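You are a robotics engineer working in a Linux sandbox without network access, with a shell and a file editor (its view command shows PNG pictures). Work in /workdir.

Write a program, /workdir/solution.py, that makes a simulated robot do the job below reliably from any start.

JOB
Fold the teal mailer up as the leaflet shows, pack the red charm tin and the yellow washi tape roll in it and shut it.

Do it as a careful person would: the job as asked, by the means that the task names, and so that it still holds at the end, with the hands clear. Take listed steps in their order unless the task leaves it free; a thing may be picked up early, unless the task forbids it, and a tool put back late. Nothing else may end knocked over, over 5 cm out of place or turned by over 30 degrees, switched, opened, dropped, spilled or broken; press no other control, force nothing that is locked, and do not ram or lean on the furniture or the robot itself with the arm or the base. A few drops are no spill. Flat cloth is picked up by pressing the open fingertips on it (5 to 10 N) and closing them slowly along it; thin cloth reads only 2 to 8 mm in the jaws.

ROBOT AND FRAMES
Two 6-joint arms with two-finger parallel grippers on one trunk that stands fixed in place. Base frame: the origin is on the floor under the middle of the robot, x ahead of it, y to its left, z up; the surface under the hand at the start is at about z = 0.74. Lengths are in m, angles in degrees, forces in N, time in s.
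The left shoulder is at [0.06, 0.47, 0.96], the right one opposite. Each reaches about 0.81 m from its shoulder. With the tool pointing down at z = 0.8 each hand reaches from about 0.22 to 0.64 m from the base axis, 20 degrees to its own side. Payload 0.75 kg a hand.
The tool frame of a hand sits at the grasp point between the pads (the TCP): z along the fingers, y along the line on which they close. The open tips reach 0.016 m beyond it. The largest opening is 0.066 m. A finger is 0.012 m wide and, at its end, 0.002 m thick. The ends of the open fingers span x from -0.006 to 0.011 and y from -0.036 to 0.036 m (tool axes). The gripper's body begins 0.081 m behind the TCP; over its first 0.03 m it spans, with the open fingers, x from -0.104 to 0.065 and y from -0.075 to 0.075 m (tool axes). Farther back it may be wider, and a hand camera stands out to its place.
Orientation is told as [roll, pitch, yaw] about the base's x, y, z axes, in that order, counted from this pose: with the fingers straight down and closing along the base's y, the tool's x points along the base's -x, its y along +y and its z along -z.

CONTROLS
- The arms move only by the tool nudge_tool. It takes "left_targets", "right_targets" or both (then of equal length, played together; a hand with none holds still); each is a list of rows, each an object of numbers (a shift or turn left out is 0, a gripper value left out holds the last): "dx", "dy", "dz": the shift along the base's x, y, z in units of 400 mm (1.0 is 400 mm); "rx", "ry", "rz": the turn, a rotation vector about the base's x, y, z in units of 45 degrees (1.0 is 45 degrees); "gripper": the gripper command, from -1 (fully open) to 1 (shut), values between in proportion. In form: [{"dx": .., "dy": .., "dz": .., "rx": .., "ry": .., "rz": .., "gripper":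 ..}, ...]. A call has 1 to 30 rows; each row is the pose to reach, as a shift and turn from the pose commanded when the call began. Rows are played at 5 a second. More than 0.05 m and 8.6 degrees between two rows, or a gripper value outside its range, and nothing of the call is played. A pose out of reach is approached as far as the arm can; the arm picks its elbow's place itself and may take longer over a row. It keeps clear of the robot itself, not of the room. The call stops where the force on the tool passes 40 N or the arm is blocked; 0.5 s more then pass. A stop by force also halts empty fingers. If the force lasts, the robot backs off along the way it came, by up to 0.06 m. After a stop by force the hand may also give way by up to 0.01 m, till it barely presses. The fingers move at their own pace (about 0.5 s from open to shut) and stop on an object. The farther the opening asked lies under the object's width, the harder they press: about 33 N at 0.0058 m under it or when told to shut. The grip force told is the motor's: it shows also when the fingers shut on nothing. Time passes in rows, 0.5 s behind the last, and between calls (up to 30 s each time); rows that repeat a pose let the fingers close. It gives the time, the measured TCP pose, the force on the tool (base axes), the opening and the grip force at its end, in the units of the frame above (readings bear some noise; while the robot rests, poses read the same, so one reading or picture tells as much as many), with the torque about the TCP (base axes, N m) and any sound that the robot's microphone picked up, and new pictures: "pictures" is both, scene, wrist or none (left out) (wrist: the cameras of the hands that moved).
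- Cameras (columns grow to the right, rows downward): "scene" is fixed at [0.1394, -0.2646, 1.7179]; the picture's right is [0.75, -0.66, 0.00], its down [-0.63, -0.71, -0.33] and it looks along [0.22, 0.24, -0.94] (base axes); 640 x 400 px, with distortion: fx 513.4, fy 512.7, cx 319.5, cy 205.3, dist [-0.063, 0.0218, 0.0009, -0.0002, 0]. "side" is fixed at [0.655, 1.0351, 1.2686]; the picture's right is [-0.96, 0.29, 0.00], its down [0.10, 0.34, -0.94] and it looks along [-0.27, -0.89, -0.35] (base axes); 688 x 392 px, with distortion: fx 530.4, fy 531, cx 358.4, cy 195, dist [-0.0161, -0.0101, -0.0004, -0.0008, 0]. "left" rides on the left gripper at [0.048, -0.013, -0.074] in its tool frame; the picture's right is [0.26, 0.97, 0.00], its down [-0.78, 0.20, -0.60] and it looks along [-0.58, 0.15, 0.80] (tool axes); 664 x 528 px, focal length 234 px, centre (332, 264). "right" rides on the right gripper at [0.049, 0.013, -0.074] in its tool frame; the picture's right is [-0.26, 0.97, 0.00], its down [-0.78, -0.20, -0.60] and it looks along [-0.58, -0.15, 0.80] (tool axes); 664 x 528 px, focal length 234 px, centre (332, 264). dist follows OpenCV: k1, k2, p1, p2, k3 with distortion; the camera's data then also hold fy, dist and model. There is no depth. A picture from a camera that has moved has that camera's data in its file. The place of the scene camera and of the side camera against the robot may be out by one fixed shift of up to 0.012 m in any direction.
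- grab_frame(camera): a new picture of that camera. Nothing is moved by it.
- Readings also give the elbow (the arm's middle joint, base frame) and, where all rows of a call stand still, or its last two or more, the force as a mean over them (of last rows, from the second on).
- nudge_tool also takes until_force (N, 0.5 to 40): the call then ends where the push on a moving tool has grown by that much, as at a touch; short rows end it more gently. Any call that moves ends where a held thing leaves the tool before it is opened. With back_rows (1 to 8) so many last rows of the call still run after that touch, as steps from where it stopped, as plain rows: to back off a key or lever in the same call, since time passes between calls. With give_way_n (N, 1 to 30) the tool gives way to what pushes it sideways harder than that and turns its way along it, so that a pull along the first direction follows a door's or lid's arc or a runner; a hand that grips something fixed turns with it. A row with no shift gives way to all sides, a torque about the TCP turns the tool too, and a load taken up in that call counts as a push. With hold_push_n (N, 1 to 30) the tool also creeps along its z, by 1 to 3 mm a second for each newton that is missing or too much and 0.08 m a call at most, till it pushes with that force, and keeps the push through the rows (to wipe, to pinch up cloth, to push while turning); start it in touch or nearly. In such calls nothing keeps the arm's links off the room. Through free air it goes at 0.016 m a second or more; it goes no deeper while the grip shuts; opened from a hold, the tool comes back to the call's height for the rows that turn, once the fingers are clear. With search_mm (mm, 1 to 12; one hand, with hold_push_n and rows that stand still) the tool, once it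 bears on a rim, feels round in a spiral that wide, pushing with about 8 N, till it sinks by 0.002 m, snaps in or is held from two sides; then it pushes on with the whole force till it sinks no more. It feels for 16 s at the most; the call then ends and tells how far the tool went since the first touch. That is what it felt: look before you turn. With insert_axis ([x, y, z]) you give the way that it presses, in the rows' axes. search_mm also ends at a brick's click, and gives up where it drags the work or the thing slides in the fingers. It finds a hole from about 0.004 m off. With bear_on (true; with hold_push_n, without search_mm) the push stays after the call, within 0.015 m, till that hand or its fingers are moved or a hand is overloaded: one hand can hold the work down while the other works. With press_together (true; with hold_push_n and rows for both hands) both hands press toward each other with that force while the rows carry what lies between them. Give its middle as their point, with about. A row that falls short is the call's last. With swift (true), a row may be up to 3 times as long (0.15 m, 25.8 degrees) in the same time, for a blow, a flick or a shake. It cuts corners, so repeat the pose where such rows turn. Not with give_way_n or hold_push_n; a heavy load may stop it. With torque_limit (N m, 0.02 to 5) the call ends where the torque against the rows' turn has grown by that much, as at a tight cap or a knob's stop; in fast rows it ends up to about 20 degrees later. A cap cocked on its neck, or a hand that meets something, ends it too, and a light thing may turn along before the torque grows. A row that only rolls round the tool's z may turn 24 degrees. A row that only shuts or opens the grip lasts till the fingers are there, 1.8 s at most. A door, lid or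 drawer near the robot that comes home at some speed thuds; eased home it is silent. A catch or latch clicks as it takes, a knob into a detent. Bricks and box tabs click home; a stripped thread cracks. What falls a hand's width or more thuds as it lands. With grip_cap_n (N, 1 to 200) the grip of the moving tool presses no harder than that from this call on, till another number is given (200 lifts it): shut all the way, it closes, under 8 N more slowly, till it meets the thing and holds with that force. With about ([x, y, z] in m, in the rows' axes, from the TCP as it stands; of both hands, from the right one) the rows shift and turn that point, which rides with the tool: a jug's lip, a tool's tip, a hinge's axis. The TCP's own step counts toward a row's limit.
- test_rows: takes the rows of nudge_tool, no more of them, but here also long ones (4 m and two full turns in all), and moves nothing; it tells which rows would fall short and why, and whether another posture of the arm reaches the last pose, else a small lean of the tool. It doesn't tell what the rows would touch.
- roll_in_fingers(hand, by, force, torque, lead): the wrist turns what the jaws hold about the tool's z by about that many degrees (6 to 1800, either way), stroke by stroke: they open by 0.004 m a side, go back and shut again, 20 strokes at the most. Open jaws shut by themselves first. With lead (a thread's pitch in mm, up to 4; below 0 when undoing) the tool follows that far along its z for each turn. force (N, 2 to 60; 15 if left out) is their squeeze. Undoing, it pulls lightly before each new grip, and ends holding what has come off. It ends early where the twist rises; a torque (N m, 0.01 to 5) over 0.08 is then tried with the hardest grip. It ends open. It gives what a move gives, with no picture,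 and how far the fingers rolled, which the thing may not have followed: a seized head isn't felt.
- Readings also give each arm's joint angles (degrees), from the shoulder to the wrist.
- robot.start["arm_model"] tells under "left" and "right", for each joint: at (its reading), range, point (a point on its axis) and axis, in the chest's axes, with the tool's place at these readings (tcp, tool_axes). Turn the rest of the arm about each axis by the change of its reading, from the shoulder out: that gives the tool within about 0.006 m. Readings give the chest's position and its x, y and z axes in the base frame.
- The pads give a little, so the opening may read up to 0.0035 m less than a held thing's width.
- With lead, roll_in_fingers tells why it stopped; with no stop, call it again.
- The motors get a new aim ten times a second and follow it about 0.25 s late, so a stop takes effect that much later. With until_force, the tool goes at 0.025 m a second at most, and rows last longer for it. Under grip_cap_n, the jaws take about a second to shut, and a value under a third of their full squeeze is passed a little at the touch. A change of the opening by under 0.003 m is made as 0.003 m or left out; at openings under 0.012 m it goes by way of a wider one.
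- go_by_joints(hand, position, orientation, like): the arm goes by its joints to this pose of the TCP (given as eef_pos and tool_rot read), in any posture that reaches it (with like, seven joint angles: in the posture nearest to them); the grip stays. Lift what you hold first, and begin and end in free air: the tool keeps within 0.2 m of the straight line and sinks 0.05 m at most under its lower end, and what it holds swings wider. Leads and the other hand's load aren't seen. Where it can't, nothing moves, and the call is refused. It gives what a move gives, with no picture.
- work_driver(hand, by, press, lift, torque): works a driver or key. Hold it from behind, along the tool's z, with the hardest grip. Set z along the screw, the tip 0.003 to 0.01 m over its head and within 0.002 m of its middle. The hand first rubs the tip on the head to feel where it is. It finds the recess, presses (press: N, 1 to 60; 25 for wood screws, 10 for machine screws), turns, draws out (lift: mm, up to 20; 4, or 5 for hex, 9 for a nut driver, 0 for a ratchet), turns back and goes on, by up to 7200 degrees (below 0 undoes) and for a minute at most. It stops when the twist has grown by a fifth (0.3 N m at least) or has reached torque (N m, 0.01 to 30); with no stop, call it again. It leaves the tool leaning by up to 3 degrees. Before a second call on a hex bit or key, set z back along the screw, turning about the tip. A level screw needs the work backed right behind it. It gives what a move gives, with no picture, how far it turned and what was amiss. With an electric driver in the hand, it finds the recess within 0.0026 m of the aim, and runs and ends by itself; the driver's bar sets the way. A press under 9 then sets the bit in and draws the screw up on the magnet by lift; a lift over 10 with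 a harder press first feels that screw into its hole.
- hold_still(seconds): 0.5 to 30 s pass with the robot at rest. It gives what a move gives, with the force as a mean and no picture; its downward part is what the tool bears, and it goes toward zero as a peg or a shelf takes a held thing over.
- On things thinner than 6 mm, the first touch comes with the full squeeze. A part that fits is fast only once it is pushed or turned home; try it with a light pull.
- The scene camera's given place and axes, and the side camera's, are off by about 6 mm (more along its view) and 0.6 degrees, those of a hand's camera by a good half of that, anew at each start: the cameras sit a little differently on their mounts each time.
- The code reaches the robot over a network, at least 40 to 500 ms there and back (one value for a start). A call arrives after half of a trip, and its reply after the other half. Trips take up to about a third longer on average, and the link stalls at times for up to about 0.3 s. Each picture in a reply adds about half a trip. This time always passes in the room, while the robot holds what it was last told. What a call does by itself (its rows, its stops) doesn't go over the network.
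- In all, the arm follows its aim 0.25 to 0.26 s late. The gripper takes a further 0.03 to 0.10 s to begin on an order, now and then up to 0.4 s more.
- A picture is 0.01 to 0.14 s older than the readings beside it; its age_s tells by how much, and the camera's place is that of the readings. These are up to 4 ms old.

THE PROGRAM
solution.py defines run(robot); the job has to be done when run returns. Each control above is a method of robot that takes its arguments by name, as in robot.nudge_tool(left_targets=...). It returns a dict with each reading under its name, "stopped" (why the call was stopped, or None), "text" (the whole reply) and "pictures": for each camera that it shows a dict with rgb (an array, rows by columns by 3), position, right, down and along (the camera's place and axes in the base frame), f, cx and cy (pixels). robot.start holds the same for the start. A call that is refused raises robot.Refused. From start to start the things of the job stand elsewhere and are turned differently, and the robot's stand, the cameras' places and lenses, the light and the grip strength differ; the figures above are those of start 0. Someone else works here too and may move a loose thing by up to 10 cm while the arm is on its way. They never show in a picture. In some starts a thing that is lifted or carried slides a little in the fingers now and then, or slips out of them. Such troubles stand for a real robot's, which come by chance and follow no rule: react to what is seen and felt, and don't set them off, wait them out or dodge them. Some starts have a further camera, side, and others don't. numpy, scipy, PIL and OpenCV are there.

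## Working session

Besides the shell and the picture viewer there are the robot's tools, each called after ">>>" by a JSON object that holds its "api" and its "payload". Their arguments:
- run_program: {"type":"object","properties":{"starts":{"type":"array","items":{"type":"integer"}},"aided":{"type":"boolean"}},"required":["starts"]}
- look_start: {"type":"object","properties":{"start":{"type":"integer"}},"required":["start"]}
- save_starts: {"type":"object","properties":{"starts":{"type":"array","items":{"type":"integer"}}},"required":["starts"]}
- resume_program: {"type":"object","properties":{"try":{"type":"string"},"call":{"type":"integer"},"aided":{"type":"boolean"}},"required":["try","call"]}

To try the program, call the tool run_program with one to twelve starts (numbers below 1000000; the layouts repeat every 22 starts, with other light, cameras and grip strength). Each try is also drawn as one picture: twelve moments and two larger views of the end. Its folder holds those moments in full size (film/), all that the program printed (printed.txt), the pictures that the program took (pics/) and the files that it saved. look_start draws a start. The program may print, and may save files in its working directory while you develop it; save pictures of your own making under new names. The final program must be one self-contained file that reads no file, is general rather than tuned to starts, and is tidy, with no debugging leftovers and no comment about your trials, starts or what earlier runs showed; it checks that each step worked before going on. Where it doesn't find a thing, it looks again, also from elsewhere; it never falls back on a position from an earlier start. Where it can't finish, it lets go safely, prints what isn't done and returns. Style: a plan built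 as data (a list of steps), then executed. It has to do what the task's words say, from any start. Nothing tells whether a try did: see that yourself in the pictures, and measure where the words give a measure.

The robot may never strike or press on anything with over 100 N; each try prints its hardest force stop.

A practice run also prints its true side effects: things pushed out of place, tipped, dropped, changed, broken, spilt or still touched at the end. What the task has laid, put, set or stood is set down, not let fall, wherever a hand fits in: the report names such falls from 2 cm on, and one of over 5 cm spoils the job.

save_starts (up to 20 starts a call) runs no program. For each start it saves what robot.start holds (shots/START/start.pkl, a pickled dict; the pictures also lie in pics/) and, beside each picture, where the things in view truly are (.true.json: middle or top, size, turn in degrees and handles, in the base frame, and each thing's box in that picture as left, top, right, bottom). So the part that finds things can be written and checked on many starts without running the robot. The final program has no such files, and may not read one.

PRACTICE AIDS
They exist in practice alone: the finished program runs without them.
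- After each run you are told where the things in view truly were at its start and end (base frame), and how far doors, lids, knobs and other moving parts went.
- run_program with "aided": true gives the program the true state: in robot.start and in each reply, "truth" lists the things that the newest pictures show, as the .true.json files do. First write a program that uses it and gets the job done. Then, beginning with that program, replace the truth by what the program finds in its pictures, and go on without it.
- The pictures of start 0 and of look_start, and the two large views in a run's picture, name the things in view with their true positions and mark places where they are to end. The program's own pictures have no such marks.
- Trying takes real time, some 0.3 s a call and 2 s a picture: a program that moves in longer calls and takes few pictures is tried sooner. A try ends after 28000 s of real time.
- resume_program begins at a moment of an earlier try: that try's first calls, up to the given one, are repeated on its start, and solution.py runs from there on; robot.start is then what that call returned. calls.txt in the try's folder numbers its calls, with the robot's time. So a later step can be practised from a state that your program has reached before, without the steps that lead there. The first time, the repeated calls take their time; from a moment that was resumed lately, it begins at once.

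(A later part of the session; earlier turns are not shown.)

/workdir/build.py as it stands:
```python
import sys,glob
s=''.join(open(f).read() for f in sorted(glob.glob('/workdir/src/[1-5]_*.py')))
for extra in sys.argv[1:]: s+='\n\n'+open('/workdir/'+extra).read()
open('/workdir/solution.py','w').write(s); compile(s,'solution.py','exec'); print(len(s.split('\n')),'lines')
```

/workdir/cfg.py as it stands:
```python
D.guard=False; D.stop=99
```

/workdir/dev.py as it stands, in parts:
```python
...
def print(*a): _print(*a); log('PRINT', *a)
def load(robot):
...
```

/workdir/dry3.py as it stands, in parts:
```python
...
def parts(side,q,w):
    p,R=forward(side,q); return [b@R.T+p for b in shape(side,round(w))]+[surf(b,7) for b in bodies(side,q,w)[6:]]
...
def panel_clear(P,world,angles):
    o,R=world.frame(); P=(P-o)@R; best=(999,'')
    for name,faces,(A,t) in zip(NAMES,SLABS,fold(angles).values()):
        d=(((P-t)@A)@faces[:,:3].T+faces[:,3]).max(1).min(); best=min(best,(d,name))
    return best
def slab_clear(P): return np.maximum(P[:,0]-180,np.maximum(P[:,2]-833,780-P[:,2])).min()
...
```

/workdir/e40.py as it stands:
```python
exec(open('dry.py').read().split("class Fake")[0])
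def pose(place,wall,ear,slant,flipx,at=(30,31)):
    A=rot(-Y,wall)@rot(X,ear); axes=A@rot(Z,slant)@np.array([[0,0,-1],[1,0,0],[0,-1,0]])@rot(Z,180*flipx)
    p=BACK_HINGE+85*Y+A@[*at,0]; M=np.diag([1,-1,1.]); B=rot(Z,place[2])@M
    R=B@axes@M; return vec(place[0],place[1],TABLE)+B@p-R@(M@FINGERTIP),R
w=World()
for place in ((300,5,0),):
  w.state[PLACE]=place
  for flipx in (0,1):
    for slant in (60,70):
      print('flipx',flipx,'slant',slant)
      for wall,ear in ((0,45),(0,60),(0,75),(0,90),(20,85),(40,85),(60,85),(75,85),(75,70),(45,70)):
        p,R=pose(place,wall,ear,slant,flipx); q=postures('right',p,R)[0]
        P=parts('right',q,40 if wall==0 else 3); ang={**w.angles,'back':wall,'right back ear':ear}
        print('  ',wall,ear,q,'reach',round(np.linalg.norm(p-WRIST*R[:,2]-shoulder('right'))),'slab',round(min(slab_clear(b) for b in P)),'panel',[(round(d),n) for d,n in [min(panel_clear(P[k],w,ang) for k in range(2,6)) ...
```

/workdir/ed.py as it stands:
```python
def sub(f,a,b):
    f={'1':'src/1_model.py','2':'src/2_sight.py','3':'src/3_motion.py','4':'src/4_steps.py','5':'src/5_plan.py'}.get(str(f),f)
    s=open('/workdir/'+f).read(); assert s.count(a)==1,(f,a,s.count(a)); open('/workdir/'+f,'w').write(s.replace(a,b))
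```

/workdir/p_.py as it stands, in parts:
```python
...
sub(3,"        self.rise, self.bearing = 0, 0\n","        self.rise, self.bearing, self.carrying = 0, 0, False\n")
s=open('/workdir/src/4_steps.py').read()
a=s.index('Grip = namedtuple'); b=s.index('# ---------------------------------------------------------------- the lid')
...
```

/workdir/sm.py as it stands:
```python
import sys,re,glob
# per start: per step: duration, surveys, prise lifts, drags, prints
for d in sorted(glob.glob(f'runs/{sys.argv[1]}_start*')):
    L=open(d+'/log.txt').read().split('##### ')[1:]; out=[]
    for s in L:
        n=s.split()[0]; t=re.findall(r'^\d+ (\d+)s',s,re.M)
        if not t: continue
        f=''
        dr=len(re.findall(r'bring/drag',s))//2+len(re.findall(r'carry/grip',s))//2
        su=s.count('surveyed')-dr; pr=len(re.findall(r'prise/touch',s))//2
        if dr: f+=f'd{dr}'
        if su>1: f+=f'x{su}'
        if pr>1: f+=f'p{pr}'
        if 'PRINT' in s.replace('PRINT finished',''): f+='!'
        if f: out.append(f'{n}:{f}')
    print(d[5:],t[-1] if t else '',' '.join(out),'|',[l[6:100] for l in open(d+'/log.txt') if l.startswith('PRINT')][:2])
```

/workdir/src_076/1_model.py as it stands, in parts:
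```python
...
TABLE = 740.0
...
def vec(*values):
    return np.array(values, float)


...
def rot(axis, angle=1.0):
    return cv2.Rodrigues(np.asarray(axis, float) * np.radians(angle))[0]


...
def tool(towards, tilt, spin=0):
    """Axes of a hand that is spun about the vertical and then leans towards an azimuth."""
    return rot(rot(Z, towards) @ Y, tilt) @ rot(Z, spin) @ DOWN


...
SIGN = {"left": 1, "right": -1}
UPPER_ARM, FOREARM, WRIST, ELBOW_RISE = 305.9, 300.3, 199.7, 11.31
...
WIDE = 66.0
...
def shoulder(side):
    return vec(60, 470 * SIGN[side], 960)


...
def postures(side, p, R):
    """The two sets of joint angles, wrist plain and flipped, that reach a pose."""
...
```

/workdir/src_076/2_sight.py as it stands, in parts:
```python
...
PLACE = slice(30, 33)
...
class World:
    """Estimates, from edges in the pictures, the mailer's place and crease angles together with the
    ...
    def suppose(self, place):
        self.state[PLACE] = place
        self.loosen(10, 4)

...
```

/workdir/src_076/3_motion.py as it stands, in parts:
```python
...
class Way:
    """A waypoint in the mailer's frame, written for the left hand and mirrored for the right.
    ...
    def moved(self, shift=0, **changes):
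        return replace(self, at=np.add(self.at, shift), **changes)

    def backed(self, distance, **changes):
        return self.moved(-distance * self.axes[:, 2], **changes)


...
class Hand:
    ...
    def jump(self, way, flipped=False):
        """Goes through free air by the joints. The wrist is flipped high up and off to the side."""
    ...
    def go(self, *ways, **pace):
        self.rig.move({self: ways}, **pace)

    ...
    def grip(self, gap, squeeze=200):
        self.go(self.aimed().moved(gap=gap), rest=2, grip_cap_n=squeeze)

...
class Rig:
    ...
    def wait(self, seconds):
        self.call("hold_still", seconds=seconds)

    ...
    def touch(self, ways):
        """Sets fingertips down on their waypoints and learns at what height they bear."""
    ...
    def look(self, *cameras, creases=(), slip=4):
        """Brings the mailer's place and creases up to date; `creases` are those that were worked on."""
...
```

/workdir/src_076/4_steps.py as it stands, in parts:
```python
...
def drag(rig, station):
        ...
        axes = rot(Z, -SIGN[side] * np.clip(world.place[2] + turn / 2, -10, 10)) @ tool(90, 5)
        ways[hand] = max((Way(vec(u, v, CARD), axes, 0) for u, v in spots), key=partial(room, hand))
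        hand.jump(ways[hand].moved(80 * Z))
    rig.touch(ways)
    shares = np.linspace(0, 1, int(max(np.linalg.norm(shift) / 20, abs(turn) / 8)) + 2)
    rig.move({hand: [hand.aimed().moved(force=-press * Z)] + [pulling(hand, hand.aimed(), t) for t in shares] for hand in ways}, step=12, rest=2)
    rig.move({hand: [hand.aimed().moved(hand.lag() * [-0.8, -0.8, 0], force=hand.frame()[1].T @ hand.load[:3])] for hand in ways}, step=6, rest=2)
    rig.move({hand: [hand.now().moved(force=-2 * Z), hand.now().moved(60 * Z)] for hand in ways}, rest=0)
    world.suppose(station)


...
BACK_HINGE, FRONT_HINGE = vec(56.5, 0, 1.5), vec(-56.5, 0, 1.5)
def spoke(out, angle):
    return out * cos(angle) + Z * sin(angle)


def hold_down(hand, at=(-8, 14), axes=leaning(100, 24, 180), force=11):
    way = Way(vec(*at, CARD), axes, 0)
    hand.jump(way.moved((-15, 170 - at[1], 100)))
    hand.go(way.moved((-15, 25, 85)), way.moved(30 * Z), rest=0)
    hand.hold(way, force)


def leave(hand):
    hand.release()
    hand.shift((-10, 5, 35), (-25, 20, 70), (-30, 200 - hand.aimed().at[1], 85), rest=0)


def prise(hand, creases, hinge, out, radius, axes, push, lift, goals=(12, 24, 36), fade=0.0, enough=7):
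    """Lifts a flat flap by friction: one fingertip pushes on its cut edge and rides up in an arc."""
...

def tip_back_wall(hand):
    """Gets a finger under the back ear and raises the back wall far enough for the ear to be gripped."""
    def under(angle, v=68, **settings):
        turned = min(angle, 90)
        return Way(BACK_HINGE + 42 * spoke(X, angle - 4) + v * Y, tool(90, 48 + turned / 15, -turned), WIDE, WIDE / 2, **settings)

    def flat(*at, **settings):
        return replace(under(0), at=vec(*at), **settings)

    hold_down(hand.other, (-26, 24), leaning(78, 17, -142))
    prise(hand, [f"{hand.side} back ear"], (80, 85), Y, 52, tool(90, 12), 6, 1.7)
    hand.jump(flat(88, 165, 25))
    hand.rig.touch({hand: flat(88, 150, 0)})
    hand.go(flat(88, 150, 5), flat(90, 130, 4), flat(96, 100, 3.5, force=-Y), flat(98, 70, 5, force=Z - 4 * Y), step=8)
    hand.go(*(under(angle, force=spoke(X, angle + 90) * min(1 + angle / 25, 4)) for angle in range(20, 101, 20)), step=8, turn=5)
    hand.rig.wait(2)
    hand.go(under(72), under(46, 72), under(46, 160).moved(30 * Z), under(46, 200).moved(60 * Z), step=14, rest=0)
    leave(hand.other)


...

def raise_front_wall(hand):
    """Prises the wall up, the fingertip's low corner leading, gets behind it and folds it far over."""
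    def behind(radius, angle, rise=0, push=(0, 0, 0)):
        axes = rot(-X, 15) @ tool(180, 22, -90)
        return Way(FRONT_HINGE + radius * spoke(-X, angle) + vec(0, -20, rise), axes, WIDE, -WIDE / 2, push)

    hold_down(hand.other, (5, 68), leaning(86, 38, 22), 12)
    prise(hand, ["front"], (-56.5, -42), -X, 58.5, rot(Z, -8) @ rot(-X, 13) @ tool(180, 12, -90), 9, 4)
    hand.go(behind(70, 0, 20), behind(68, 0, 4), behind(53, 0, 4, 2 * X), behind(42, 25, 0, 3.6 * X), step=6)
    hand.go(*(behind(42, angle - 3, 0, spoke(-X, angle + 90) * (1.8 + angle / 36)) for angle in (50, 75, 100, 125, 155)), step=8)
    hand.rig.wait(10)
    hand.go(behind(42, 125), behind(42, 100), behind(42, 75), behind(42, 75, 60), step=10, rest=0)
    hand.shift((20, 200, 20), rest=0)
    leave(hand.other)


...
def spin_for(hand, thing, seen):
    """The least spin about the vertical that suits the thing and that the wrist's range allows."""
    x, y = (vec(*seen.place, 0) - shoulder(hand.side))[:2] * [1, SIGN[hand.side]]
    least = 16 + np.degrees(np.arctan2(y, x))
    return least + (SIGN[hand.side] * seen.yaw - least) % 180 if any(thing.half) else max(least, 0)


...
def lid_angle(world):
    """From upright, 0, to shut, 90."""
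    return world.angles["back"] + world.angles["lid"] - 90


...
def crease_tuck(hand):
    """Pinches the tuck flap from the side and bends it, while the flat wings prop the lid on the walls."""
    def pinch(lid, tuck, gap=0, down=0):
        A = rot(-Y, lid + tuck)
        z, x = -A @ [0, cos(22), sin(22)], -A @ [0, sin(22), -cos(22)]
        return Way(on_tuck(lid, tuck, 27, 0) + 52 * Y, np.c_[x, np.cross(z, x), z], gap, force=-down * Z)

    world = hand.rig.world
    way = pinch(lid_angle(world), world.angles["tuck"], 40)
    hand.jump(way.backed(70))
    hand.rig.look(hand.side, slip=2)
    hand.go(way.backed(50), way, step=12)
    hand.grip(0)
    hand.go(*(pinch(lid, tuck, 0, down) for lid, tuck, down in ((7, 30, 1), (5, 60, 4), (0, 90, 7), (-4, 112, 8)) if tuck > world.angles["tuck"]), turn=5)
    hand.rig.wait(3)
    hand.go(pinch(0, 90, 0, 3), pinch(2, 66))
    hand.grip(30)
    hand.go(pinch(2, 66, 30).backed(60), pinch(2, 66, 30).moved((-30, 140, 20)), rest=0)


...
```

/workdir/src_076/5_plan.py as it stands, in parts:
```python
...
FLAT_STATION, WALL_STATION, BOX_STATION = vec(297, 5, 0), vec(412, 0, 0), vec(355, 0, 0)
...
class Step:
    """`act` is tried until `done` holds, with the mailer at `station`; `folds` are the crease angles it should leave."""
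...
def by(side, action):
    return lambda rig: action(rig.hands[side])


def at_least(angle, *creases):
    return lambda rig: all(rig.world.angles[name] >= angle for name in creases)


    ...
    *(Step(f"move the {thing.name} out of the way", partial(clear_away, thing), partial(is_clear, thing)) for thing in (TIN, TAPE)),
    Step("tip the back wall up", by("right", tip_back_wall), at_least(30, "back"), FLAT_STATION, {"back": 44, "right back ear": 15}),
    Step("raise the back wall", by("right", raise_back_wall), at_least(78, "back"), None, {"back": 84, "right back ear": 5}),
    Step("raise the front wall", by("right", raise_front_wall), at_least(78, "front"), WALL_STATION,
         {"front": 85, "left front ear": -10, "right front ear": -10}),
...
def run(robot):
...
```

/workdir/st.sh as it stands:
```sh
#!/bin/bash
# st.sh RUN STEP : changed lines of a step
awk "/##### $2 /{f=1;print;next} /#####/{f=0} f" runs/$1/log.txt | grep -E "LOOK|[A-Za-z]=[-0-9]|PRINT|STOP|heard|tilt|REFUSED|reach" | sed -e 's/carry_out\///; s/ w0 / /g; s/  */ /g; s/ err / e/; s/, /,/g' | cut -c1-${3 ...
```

```bash
cd /workdir && cat > e41.py <<'E'
exec(open('e40.py').read().split("w=World()")[0])
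w=World()
for slant in (43,52,60):
    print('slant',slant)
    for place,wall,ear in [((300,5,0),*x) for x in ((0,50),(0,65),(15,50),(30,40),(45,25),(60,10),(75,0),(75,-15),(45,58),(40,20))]+[((412,0,0),*x) for x in ((75,0),(95,0),(120,-10),(151,-25))]:
        w.state[PLACE]=place
        p,R=pose(place,wall,ear,slant,0); q,qf=postures('right',p,R)
        P=parts('right',q,40 if wall==0 else 3); ang={**w.angles,'back':wall,'right back ear':ear}
        print('  ',place[0],wall,ear,q,qf[3:],'reach',round(np.linalg.norm(p-WRIST*R[:,2]-shoulder('right'))),'slab',round(min(slab_clear(b) for b in P)),[(round(d),n) for d,n in [min(panel_clear(P[k],w,ang) for k in range(2,6))]],'z',round(min(b[:,2].min() for b in P[2:])-TABLE))
E
python3 e41.py
```

```text
slant 43
   300 0 50 [30. 66. 54. 48. 96.  0.] [-132.  -96. -180.] reach 565 slab 77 [(25, 'right wing')] z 8
   300 0 65 [ 33.  68.  44.  41. 101.  18.] [-139. -101. -162.] reach 582 slab 77 [(24, 'lid')] z 17
   300 15 50 [32. 53. 71. 43. 79. -8.] [-137.  -79.  172.] reach 525 slab 77 [(25, 'right wing')] z 42
   300 30 40 [ 32.  44.  87.  48.  64. -28.] [-132.  -64.  152.] reach 478 slab 77 [(21, 'right wing')] z 52
   300 45 25 [ 31.  40.  97.  57.  55. -58.] [-123.  -55.  122.] reach 443 slab 77 [(20, 'right wing')] z 46
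   300 60 10 [ 31.  39. 102.  64.  52. -86.] [-116.  -52.   94.] reach 426 slab 77 [(20, 'right wing')] z 48
   300 75 0 [  32.   37.  107.   69.   47. -107.] [-111.  -47.   73.] reach 408 slab 77 [(20, 'right wing')] z 49
   300 75 -15 [  29.   43.   96.   60.   60. -111.] [-120.  -60.   69.] reach 450 slab 77 [(20, 'right wing')] z 40
   300 45 58 [42. 33. 98. 30. 43. -2.] [-150.  -43.  178.] reach 440 slab 77 [(23, 'lid')] z 99
   300 40 20 [ 29.  45.  92.  58.  64. -59.] [-122.  -64.  121.] reach 463 slab 77 [(20, 'right wing')] z 31
   412 75 0 [ 24.  49.  79.  55.  58. -93.] [-125.  -58.   87.] reach 504 slab 77 [(20, 'right wing')] z 49
   412 95 0 [  28.   40.   97.   69.   38. -119.] [-111.  -38.   61.] reach 445 slab 77 [(20, 'right wing')] z 48
   412 120 -10 [  32.   37.  108.   99.   26. -171.] [-81. -26.   9.] reach 403 slab 77 [(20, 'right wing')] z 44
   412 151 -25 [ 39.  36. 118. 158.  27. 106.] [-22. -27. -74.] reach 364 slab 77 [(20, 'right wing')] z 24
slant 52
   300 0 50 [30. 58. 68. 49. 83. -4.] [-131.  -83.  176.] reach 534 slab 77 [(35, 'right wing')] z 22
   300 0 65 [34. 59. 59. 38. 87. 14.] [-142.  -87. -166.] reach 554 slab 77 [(40, 'right wing')] z 40
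   300 15 50 [ 32.  47.  83.  46.  67. -12.] [-134.  -67.  168.] reach 492 slab 77 [(35, 'right wing')] z 49
   300 30 40 [ 32.  40.  97.  56.  53. -36.] [-124.  -53.  144.] reach 444 slab 77 [(29, 'right wing')] z 53
   300 45 25 [ 31.  38. 106.  71.  49. -71.] [-109.  -49.  109.] reach 412 slab 77 [(30, 'right wing')] z 40
   300 60 10 [  29.   39.  108.   79.   52. -100.] [-101.  -52.   80.] reach 403 slab 77 [(30, 'right wing')] z 37
   300 75 0 [  29.   38.  110.   83.   50. -122.] [-97. -50.  58.] reach 393 slab 77 [(30, 'right inner')] z 33
   300 75 -15 [  27.   46.   98.   70.   63. -121.] [-110.  -63.   59.] reach 442 slab 77 [(27, 'right inner')] z 24
   300 45 58 [ 44.  29. 107.  34.  29.  -5.] [-146.  -29.  175.] reach 408 slab 77 [(37, 'right wing')] z 95
   300 40 20 [ 28.  43. 100.  70.  58. -71.] [-110.  -58.  109.] reach 433 slab 77 [(27, 'right wing')] z 25
   412 75 0 [  22.   50.   83.   67.   59. -104.] [-113.  -59.   76.] reach 491 slab 77 [(30, 'right inner')] z 33
   412 95 0 [  25.   43.   99.   83.   44. -135.] [-97. -44.  45.] reach 439 slab 77 [(29, 'right inner')] z 31
   412 120 -10 [  28.   40.  107.  101.   37. -176.] [-79. -37.   4.] reach 407 slab 77 [(27, 'right inner')] z 30
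   412 151 -25 [ 34.  37. 115. 133.  32. 125.] [-47. -32. -55.] reach 373 slab 77 [(18, 'right inner')] z 20
slant 60
   300 0 50 [30. 52. 78. 50. 72. -7.] [-130.  -72.  173.] reach 506 slab 77 [(45, 'right wing')] z 30
   300 0 65 [34. 52. 70. 37. 76. 13.] [-143.  -76. -167.] reach 529 slab 77 [(57, 'right wing')] z 60
   300 15 50 [ 33.  42.  92.  50.  56. -16.] [-130.  -56.  164.] reach 463 slab 77 [(45, 'right wing')] z 55
   300 30 40 [ 33.  36. 105.  67.  44. -46.] [-113.  -44.  134.] reach 415 slab 77 [(38, 'right wing')] z 50
   300 45 25 [ 30.  37. 112.  87.  47. -86.] [-93. -47.  94.] reach 387 slab 77 [(39, 'right wing')] z 32
   300 60 10 [  28.   41.  112.   92.   54. -113.] [-88. -54.  67.] reach 386 slab 77 [(27, 'right inner')] z 27
   300 75 0 [  28.   41.  113.   93.   56. -133.] [-87. -56.  47.] reach 384 slab 77 [(16, 'right inner')] z 19
   300 75 -15 [  25.   48.   99.   78.   68. -128.] [-102.  -68.   52.] reach 438 slab 77 [(23, 'right inner')] z 10
   300 45 58 [ 46.  27. 113.  42.  17. -12.] [-138.  -17.  168.] reach 382 slab 77 [(50, 'right wing')] z 89
   300 40 20 [ 28.  42. 107.  82.  55. -82.] [-98. -55.  98.] reach 408 slab 77 [(36, 'right wing')] z 18
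   412 75 0 [  21.   52.   86.   78.   61. -114.] [-102.  -61.   66.] reach 483 slab 77 [(16, 'right inner')] z 19
   412 95 0 [  23.   46.   99.   92.   51. -144.] [-88. -51.  36.] reach 438 slab 77 [(14, 'right inner')] z 17
   412 120 -10 [  25.   44.  105.  100.   47. -178.] [-80. -47.   2.] reach 417 slab 77 [(14, 'right inner')] z 17
   412 151 -25 [ 30.  40. 112. 116.  38. 138.] [-64. -38. -42.] reach 387 slab 77 [(15, 'right inner')] z 16
```

```bash
cd /workdir
python3 - <<'E'
import json,glob
for i in range(22):
    T={x['name']:x for f in glob.glob(f'/workdir/shots/{i}/pics/*.true.json') for x in json.load(open(f))['things']}
    print(i,*[(round(T[n]['centre'][0]*1000),round(T[n]['centre'][1]*1000)) for n in ('red charm tin','yellow washi tape roll','teal mailer') if n in T],end=' | ' if i%2==0 else '\n')
E
python3 - <<'E'
import sys; sys.path.insert(0,'/workdir')
from ed import sub
s=open('/workdir/src/4_steps.py').read()
a=s.index('def tip_back_wall'); b=s.index('def raise_front_wall')
new='''def stand_ear_up(hand):
    """Gets a finger under the back ear and folds that past upright, so that it rests high enough to be gripped."""
    def under(angle, radius, push=0):
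        return Way(vec(86, 85, 1.5) + radius * spoke(Y, angle), tool(90, 48), WIDE, WIDE / 2, push * spoke(Y, angle + 90))

    hold_down(hand.other, (40, 14))
    prise(hand, [f"{hand.side} back ear"], (80, 85), Y, 52, tool(90, 12), 6, 1.7)
    hand.jump(under(16, 84))
    hand.rig.touch({hand: under(-1.3, 65)})
    hand.go(under(3, 65), under(3, 45), *(under(angle, 35, 1 + angle / 100) for angle in (12, 40, 70, 100)), step=8)
    hand.rig.wait(2)
    hand.go(under(65, 37), under(40, 55), under(35, 120), step=14, rest=0)
    leave(hand.other)


def on_ear(slant, wall, ear, gap=0, strain=0):
    """A pinch on the back ear, `slant` off the wall's run. With `strain` it bears the moment of the wall's crease."""
    A = rot(-Y, wall) @ rot(X, ear)
    moment = strain * np.interp(wall, [60, 160], [0.1, 0.35])
    axes = A @ rot(Z, slant) @ [[0, 0, -1], [1, 0, 0], [0, -1, 0]]
    return Way(BACK_HINGE + 85 * Y + A @ [28, 31, 0], axes, gap, force=-Z * moment / 0.113, moment=-Y * moment)


def take_flap(hand, way, flipped=False):
    hand.jump(way.backed(70), flipped)
    hand.rig.look(hand.side, slip=2)
    hand.go(way.backed(50), way, step=12)
    hand.grip(0)


def tip_back_wall(hand):
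    """Raises the wall by its ear as far as this grip allows."""
    pinch, angles = partial(on_ear, 56), hand.rig.world.angles
    take_flap(hand, pinch(angles["back"], max(angles[f"{hand.side} back ear"] - 3, 52 - angles["back"]), 40))
    hand.go(*(pinch(*angles, strain=1) for angles in ((30, 40), (55, 25), (82, 8))), turn=5)
    hand.rig.wait(3)
    hand.go(pinch(46, 25))
    hand.grip(30)
    hand.go(pinch(46, 25, 30).backed(70), rest=0)


def raise_back_wall(hand):
    """Carries the mailer forward by the back ear and folds the wall far over, so that it stays up."""
    pinch, world = partial(on_ear, 43), hand.rig.world
    take_flap(hand, pinch(world.angles["back"] + 4, world.angles[f"{hand.side} back ear"] - 3, 36), flipped=True)
    hand.go(pinch(70, 10, strain=1), pinch(72, 10).moved(2 * Z), step=12, turn=5, rest=0)
    world.suppose(WALL_STATION)
    hand.go(pinch(72, 10).moved(2 * Z), pinch(75, 8, strain=1), step=12, turn=5)
    hand.go(*(pinch(*angles, strain=1) for angles in ((95, 0), (120, -10), (135, -18), (151, -25))), turn=5)
    hand.rig.wait(10)
    hand.go(pinch(135, -18), pinch(115, -5), pinch(92, 8))
    hand.grip(30)
    hand.go(pinch(92, 8, 30).backed(70), rest=0)


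'''
print(s[a:b].count('world.suppose'))
open('/workdir/v/new_back.txt','w').write(new)
E
grep -n "world = world" src/3_motion.py
```

```text
0 (362, -361) (327, 247) (265, -62) | 1 (384, -396) (359, 201) (331, -110)
2 (483, -411) (436, 234) (383, -106) | 3 (403, -215) (453, 402) (296, 88)
4 (480, -298) (433, 339) (344, 51) | 5 (394, -190) (438, 400) (373, 94)
6 (330, -334) (386, 318) (287, 17) | 7 (443, -246) (406, 430) (342, 126)
8 (499, -333) (470, 308) (370, 25) | 9 (428, -336) (489, 257) (344, -39)
10 (417, -236) (453, 436) (367, 106) | 11 (401, -335) (399, 307) (306, -2)
12 (463, -404) (433, 264) (350, -40) | 13 (330, -334) (330, 298) (254, -15)
14 (441, -289) (452, 327) (339, 15) | 15 (351, -346) (336, 278) (265, -30)
16 (438, -181) (427, 418) (349, 88) | 17 (399, -434) (414, 204) (310, -105)
18 (378, -346) (347, 338) (248, 9) | 19 (399, -300) (412, 369) (351, 36)
20 (331, -314) (397, 328) (298, -4) | 21 (372, -353) (368, 278) (249, -54)
1
224:        self.world = world
```

```bash
cd /workdir && python3 sm.py 076; ./st.sh 076_start25 5; ./st.sh 076_start25 6 | head -5; grep -n "world = " src/4_steps.py; grep -n "self.world = \|rig.world = " src_066/*.py src_070/*.py | cut -c1-150
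```

```text
076_start22 137 3:x4! | ['move the yellow washi tape roll out of the way: the yellow washi tape roll is not in the finge', 'move the yellow washi tape roll out of the way: left hand out of reach, approached as far as t']
076_start23 314 4:d4x3! | ['Not done: tip the back wall up\n']
076_start25  4:d1 6:d1 11:d1p2 12:d1 | ['finished\n']
076_start26  4:d1 6:d1 12:d1 | ['finished\n']
076_start27  4:d3 6:d1 12:d1 | ['finished\n']
076_start28  4:d1x2 6:d1 11:d1 12:d1 | ['finished\n']
076_start29  4:d3 6:d1 11:d1 12:d1 | ['finished\n']
076_start30  4:d3 6:d1 12:d1 | ['finished\n']
076_start32  4:d3 6:d1 11:d1 12:d1 | ['finished\n']
076_start33  4:d1 6:d1 11:d1 12:d1 | ['finished\n']
100 LOOK r 305,13,3 e[-1.3,-1.2,-0.2] ag [0.82] 0.2s 
102 157s raise_back_wall/grip r:e(-1,0,0) w2 5N | 0,1,0 | eRB=18 
103 159s raise_back_wall r:e(1,0,1) w2 10N | 0,0,1 tilt2 | B=69 eRB=11 
104 160s raise_back_wall r:e(1,1,1) w2 9N | 1,0,1 tilt1 | B=73 eRB=9 
105 165s raise_back_wall r:e(4,1,1) w3 9N | -5,1,2 | B=142 eLB=-9 eRB=-20 
106 175s raise_back_wall | -6,1,2 tilt2 | B=145 eLB=-21 eRB=-22 oR=2 
107 179s raise_back_wall r:e(-1,-1,1) w2 6N | -3,4,1 tilt5 | B=91 eLB=-8 eRB=9 
108 180s raise_back_wall/grip r:e(0,-1,2) w30 5N | -2,4,1 | B=85 eRB=2 
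116 LOOK slr 303,15,4 e[-0.3,-2.0,-0.2] ag [0.7,0.69,0.74] 2.5s B=85 eLB=-1(-8) eRB=3(2)
120 199s drag/touch l:e(-2,1,2) 22N r:e(-1,1,2) 17N | 0,2,0 | oR=-0 
130 LOOK slr 412,2,0 e[0.1,-2.5,-0.2] ag [0.77,0.74,0.77] 0.6s eLB=-2(-8)
132 219s raise_front_wall/hold_down l:e(0,0,2) 9N | 0,2,0 | B=78 
136 LOOK r 413,-1,0 e[-1.0,-2.0,-0.2] ag [0.84] 0.4s F=-0(1) eLB=-2(-8)
141 230s raise_front_wall/prise l:e(-2,0,0) 21N r:e(0,0,0) w66 16N | -1,2,0 | F=12 
33:    rig.world = World()
36:    rig.world = rig.world.fitted(views[:1]).revised(views)
209:    world = hand.rig.world
498:    world = hand.rig.world
src_066/3_motion.py:153:        self.robot, self.reply, self.world = robot, robot.start, World()
src_066/3_motion.py:224:        self.world = world
src_066/4_steps.py:33:    rig.world = World()
src_066/4_steps.py:36:    rig.world = rig.world.fitted(views[:1]).revised(views)
src_070/3_motion.py:153:        self.robot, self.reply, self.world = robot, robot.start, World()
src_070/3_motion.py:224:        self.world = world
src_070/4_steps.py:33:    rig.world = World()
src_070/4_steps.py:36:    rig.world = rig.world.fitted(views[:1]).revised(views)
```

```bash
cd /workdir && python3 - <<'E'
import sys; sys.path.insert(0,'/workdir')
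from ed import sub
s=open('/workdir/src/4_steps.py').read()
a=s.index('def tip_back_wall'); b=s.index('def raise_front_wall')
new=open('/workdir/v/new_back.txt').read()
open('/workdir/src/4_steps.py','w').write(s[:a]+new+s[b:])
sub(4,'''    """Carries the mailer forward by the back ear and folds the wall far over, so that it stays up."""
    pinch, world = partial(on_ear, 43), hand.rig.world
    take_flap(hand, pinch(world.angles["back"] + 4, world.angles[f"{hand.side} back ear"] - 3, 36), flipped=True)
    hand.go(pinch(70, 10, strain=1), pinch(72, 10).moved(2 * Z), step=12, turn=5, rest=0)
    world.suppose(WALL_STATION)
    hand.go(pinch(72, 10).moved(2 * Z), pinch(75, 8, strain=1), step=12, turn=5)
    hand.go(*(pinch(*angles, strain=1) for angles in ((95, 0), (120, -10), (135, -18), (151, -25))), turn=5)
''','''    """Grips the ear anew, with the wrist flipped, and folds the wall far over, so that it stays up."""
    pinch, angles = partial(on_ear, 43), hand.rig.world.angles
    take_flap(hand, pinch(angles["back"] + 4, angles[f"{hand.side} back ear"] - 3, 36), flipped=True)
    hand.go(*(pinch(*pose, strain=1) for pose in ((72, 10), (95, 0), (120, -10), (135, -18), (151, -25))), step=12, turn=5)
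''')
sub(4,"hand.go(*(pinch(*angles, strain=1) for angles in ((30, 40), (55, 25), (82, 8))), turn=5)","hand.go(*(pinch(*pose, strain=1) for pose in ((30, 40), (55, 25), (82, 8))), turn=5)")
sub(4,'''    way = pinch(lid_angle(world), world.angles["tuck"], 40)
    hand.jump(way.backed(70))
    hand.rig.look(hand.side, slip=2)
    hand.go(way.backed(50), way, step=12)
    hand.grip(0)
''','''    take_flap(hand, pinch(lid_angle(world), world.angles["tuck"], 40))
''')
sub(4,'''    """The least spin about the vertical that suits the thing and that the wrist's range allows."""
    x, y = (vec(*seen.place, 0) - shoulder(hand.side))[:2] * [1, SIGN[hand.side]]
    least = 16 + np.degrees(np.arctan2(y, x))
    return least + (SIGN[hand.side] * seen.yaw - least) % 180 if any(thing.half) else max(least, 0)
''','''    """The least spin about the vertical that suits the thing and that the wrist's range allows; near
    the trunk, one that turns the gripper's motor away from it."""
    x, y = (vec(*seen.place, 0) - shoulder(hand.side))[:2] * [1, SIGN[hand.side]]
    least, best = (90, 180) if seen.place[0] < 335 else (16 + np.degrees(np.arctan2(y, x)), 0)
    return least + (SIGN[hand.side] * seen.yaw - least) % 180 if any(thing.half) else max(least, best)
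''')
sub(5,'''    Step("tip the back wall up", by("right", tip_back_wall), at_least(30, "back"), FLAT_STATION, {"back": 44, "right back ear": 15}),
    Step("raise the back wall", by("right", raise_back_wall), at_least(78, "back"), None, {"back": 84, "right back ear": 5}),
''','''    Step("stand a back ear up", by("right", stand_ear_up), at_least(35, "right back ear"), FLAT_STATION, {"right back ear": 55}),
    Step("tip the back wall up", by("right", tip_back_wall), at_least(30, "back"), FLAT_STATION, {"back": 42, "right back ear": 32}),
    Step("raise the back wall", by("right", raise_back_wall), at_least(78, "back"), FLAT_STATION, {"back": 84, "right back ear": 5}),
''')
E
python3 dry.py 13 2 7; python3 dry.py 20 2 4; python3 dry.py 0 2 4; python3 dry.py 6 2 4
```

```text
3 move the yellow washi tape roll out of the way 24
4 stand a back ear up 80
5 tip the back wall up 26
6 raise the back wall 45
     raise_back_wall r slab 1 motor
186.78757816924576
2 move the red charm tin out of the way 28
40.11169578289976
3 move the yellow washi tape roll out of the way 24
35.80264562740485
12.009403578832842
```

```bash
cd /workdir && grep -h -A2 "##### 5 " runs/0{64,66,70,76}_start*/log.txt | grep -o "LOOK r [0-9]*" | awk '{print $3}' | sort -n | tr '\n' ' '; for d in runs/0{64,66,70,76}_start*; do awk '/##### 5 /{f=1;next} /#####/{f=0} f' $d/log.txt | grep -m1 -o "LOOK r [0-9]*" ; done | awk '{print $3}' | sort -n | tr '\n' ' '; cat > e42.py <<'E'
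exec(open('e40.py').read().split("w=World()")[0])
w=World()
def show(place,wall,ear,slant,br,back=0):
    w.state[PLACE]=place
    p,R=pose(place,wall,ear,slant,0,(28,31)); p=p-back*R[:,2]; q=postures('right',p,R)[br]
    P=parts('right',q,3); ang={**w.angles,'back':wall,'right back ear':ear}
    print('  ',place,wall,ear,'s',slant,'back',back,q,'reach',round(np.linalg.norm(p-WRIST*R[:,2]-shoulder('right'))),'slab',round(min(slab_clear(b) for b in P)),[(round(d),n) for d,n in [min(panel_clear(P[k],w,ang) for k in range(2,6))]],'z',round(min(b[:,2].min() for b in P[2:])-TABLE))
print()
for pl in ((412,0,0),(426,20,7),(426,20,-7)):
  for wall,ear in ((34,32),(46,29),(56,20)):
    for back in (0,70): show(pl,wall,ear,43,1,back)
for pl in ((297,5,0),(311,25,7),(311,25,-7)):
  for wall,ear in ((0,52),(0,65)):
    for back in (0,70): show(pl,wall,ear,56,0,back)
for pl in ((297,5,0),(283,-15,7),(283,-15,-7)):
  for wall,ear in ((82,8),(100,8),(100,20),(110,15)): show(pl,wall,ear,56,0)
E
python3 e42.py
```

```text
297 298 298 301 301 302 302 302 302 302 304 305 305 305 305 306 306 306 307 307 308 309 309 309 309 310 310 313 313 313 313 313 314 315 315 316 
   (412, 0, 0) 34 32 s 43 back 0 [  25.   61.   54. -135.  -79.  150.] reach 564 slab 77 [(22, 'right wing')] z 43
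   (412, 0, 0) 34 32 s 43 back 70 [  20.   59.   49. -137.  -88.  152.] reach 574 slab 77 [(64, 'right wing')] z 93
   (412, 0, 0) 46 29 s 43 back 0 [  26.   53.   69. -134.  -66.  137.] reach 530 slab 77 [(22, 'right wing')] z 53
   (412, 0, 0) 46 29 s 43 back 70 [  21.   47.   69. -137.  -73.  138.] reach 531 slab 77 [(65, 'right wing')] z 106
   (412, 0, 0) 56 20 s 43 back 0 [  25.   50.   76. -129.  -60.  119.] reach 513 slab 77 [(18, 'right wing')] z 52
   (412, 0, 0) 56 20 s 43 back 70 [  20.   44.   77. -133.  -67.  120.] reach 509 slab 77 [(65, 'right wing')] z 104
   (426, 20, 7) 34 32 s 43 back 0 [  27.   82.   12. -137.  -98.  162.] reach 619 slab 65 [(19, 'right wing')] z 44
   (426, 20, 7) 34 32 s 43 back 70 [  22.   77.   12. -137. -105.  162.] reach 633 slab 77 [(64, 'right wing')] z 92
   (426, 20, 7) 46 29 s 43 back 0 [  27.   66.   42. -138.  -79.  143.] reach 585 slab 77 [(22, 'right wing')] z 53
   (426, 20, 7) 46 29 s 43 back 70 [  23.   63.   38. -140.  -87.  145.] reach 590 slab 77 [(65, 'right wing')] z 106
   (426, 20, 7) 56 20 s 43 back 0 [  27.   61.   52. -135.  -72.  125.] reach 568 slab 77 [(18, 'right wing')] z 52
   (426, 20, 7) 56 20 s 43 back 70 [  22.   56.   52. -137.  -79.  126.] reach 569 slab 77 [(65, 'right wing')] z 104
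   (426, 20, -7) 34 32 s 43 back 0 [  26.   58.   61. -132.  -72.  153.] reach 551 slab 77 [(22, 'right wing')] z 43
   (426, 20, -7) 34 32 s 43 back 70 [  20.   54.   59. -135.  -79.  154.] reach 554 slab 77 [(64, 'right wing')] z 93
   (426, 20, -7) 46 29 s 43 back 0 [  27.   51.   74. -131.  -59.  140.] reach 519 slab 77 [(22, 'right wing')] z 53
   (426, 20, -7) 46 29 s 43 back 70 [  22.   44.   76. -134.  -65.  141.] reach 513 slab 77 [(65, 'right wing')] z 106
   (426, 20, -7) 56 20 s 43 back 0 [  27.   48.   80. -126.  -53.  122.] reach 501 slab 77 [(18, 'right wing')] z 52
   (426, 20, -7) 56 20 s 43 back 70 [  22.   40.   83. -129.  -59.  123.] reach 490 slab 77 [(65, 'right wing')] z 104
   (297, 5, 0) 0 52 s 56 back 0 [31. 54. 74. 48. 77. -3.] reach 518 slab 77 [(40, 'right wing')] z 31
   (297, 5, 0) 0 52 s 56 back 70 [25. 51. 68. 45. 86. -1.] reach 533 slab 77 [(86, 'right wing')] z 76
   (297, 5, 0) 0 65 s 56 back 0 [34. 55. 66. 38. 81. 13.] reach 537 slab 77 [(47, 'right wing')] z 50
   (297, 5, 0) 0 65 s 56 back 70 [30. 53. 58. 36. 91. 16.] reach 557 slab 77 [(100, 'lid')] z 102
   (311, 25, 7) 0 52 s 56 back 0 [33. 66. 48. 45. 90.  3.] reach 575 slab 77 [(40, 'right wing')] z 31
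   (311, 25, 7) 0 52 s 56 back 70 [ 28.  68.  34.  44. 101.   8.] reach 594 slab 77 [(86, 'right wing')] z 76
   (311, 25, 7) 0 65 s 56 back 0 [36. 69. 36. 36. 96. 18.] reach 592 slab 77 [(47, 'right wing')] z 50
   (311, 25, 7) 0 65 s 56 back 70 [ 32.  76.  12.  37. 112.  26.] reach 615 slab 77 [(99, 'lid')] z 102
   (311, 25, -7) 0 52 s 56 back 0 [31. 52. 79. 52. 71. -2.] reach 504 slab 77 [(40, 'right wing')] z 31
   (311, 25, -7) 0 52 s 56 back 70 [25. 48. 76. 48. 79.  1.] reach 513 slab 77 [(86, 'right wing')] z 76
   (311, 25, -7) 0 65 s 56 back 0 [34. 53. 70. 41. 76. 16.] reach 528 slab 77 [(47, 'right wing')] z 50
   (311, 25, -7) 0 65 s 56 back 70 [30. 50. 64. 38. 85. 19.] reach 543 slab 77 [(100, 'lid')] z 102
   (297, 5, 0) 82 8 s 56 back 0 [  33.   35.  122.  108.   45. -143.] reach 346 slab 77 [(24, 'right inner')] z 27
   (297, 5, 0) 100 8 s 56 back 0 [  38.   34.  130.  134.   46. -178.] reach 310 slab 65 [(14, 'right inner')] z 17
   (297, 5, 0) 100 20 s 56 back 0 [ 45.  35. 134. 158.  50. 174.] reach 289 slab 36 [(9, 'right inner')] z 12
   (297, 5, 0) 110 15 s 56 back 0 [ 45.  37. 135. 159.  56. 161.] reach 285 slab 30 [(0, 'right inner')] z 3
   (283, -15, 7) 82 8 s 56 back 0 [  29.   36.  119.   96.   49. -140.] reach 358 slab 77 [(24, 'right inner')] z 27
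   (283, -15, 7) 100 8 s 56 back 0 [  32.   35.  128.  119.   48. -174.] reach 318 slab 74 [(14, 'right inner')] z 17
   (283, -15, 7) 100 20 s 56 back 0 [ 38.  35. 134. 143.  51. 177.] reach 289 slab 48 [(9, 'right inner')] z 12
   (283, -15, 7) 110 15 s 56 back 0 [ 38.  37. 135. 144.  57. 163.] reach 286 slab 43 [(0, 'right inner')] z 3
   (283, -15, -7) 82 8 s 56 back 0 [  34.   31.  134.  124.   46. -155.] reach 292 slab 52 [(24, 'right inner')] z 27
   (283, -15, -7) 100 8 s 56 back 0 [ 41.  32. 140. 150.  51. 173.] reach 262 slab 29 [(14, 'right inner')] z 17
   (283, -15, -7) 100 20 s 56 back 0 [ 50.  34. 143. 173.  56. 170.] reach 249 slab 8 [(9, 'right inner')] z 12
   (283, -15, -7) 110 15 s 56 back 0 [ 51.  37. 143. 174.  63. 158.] reach 246 slab 4 [(0, 'right inner')] z 3
```

```bash
cd /workdir && python3 - <<'E'
import sys; sys.path.insert(0,'/workdir')
from ed import sub
sub(4,'''    pinch, angles = partial(on_ear, 56), hand.rig.world.angles
    take_flap(hand, pinch(angles["back"], max(angles[f"{hand.side} back ear"] - 3, 52 - angles["back"]), 40))
    hand.go(*(pinch(*pose, strain=1) for pose in ((30, 40), (55, 25), (82, 8))), turn=5)
    hand.rig.wait(3)
    hand.go(pinch(46, 25))
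    hand.grip(30)
    hand.go(pinch(46, 25, 30).backed(70), rest=0)
''','''    pinch, start = partial(on_ear, 59), hand.rig.world.angles["back"]
    take_flap(hand, pinch(start, 52 - start / 2, 48))
    hand.go(*(pinch(*pose, strain=1) for pose in ((30, 40), (55, 25), (82, 10))), turn=5)
    hand.rig.wait(3)
    hand.go(pinch(46, 25))
    hand.grip(30)
    hand.go(pinch(46, 25, 30).backed(70), rest=0)
''')
sub(5,'at_least(78, "back"), FLAT_STATION, {"back": 84','at_least(78, "back"), WALL_STATION, {"back": 84')
E
python3 dry.py 13 2 8; echo "D.guard=False; D.stop=8" > cfg.py; python3 build.py dev.py cfg.py; python3 smoke.py 1 2>&1 | tail -3
```

```text
3 move the yellow washi tape roll out of the way 24
4 stand a back ear up 80
5 tip the back wall up 26
6 raise the back wall 75
7 raise the front wall 62
     raise_front_wall/hold_down l panel 5 motor left wing
278.32866386554304
1592 lines
raise the front wall: the front would not come off the table
roll the left side wall in: the left inner would not come off the table
finished
```

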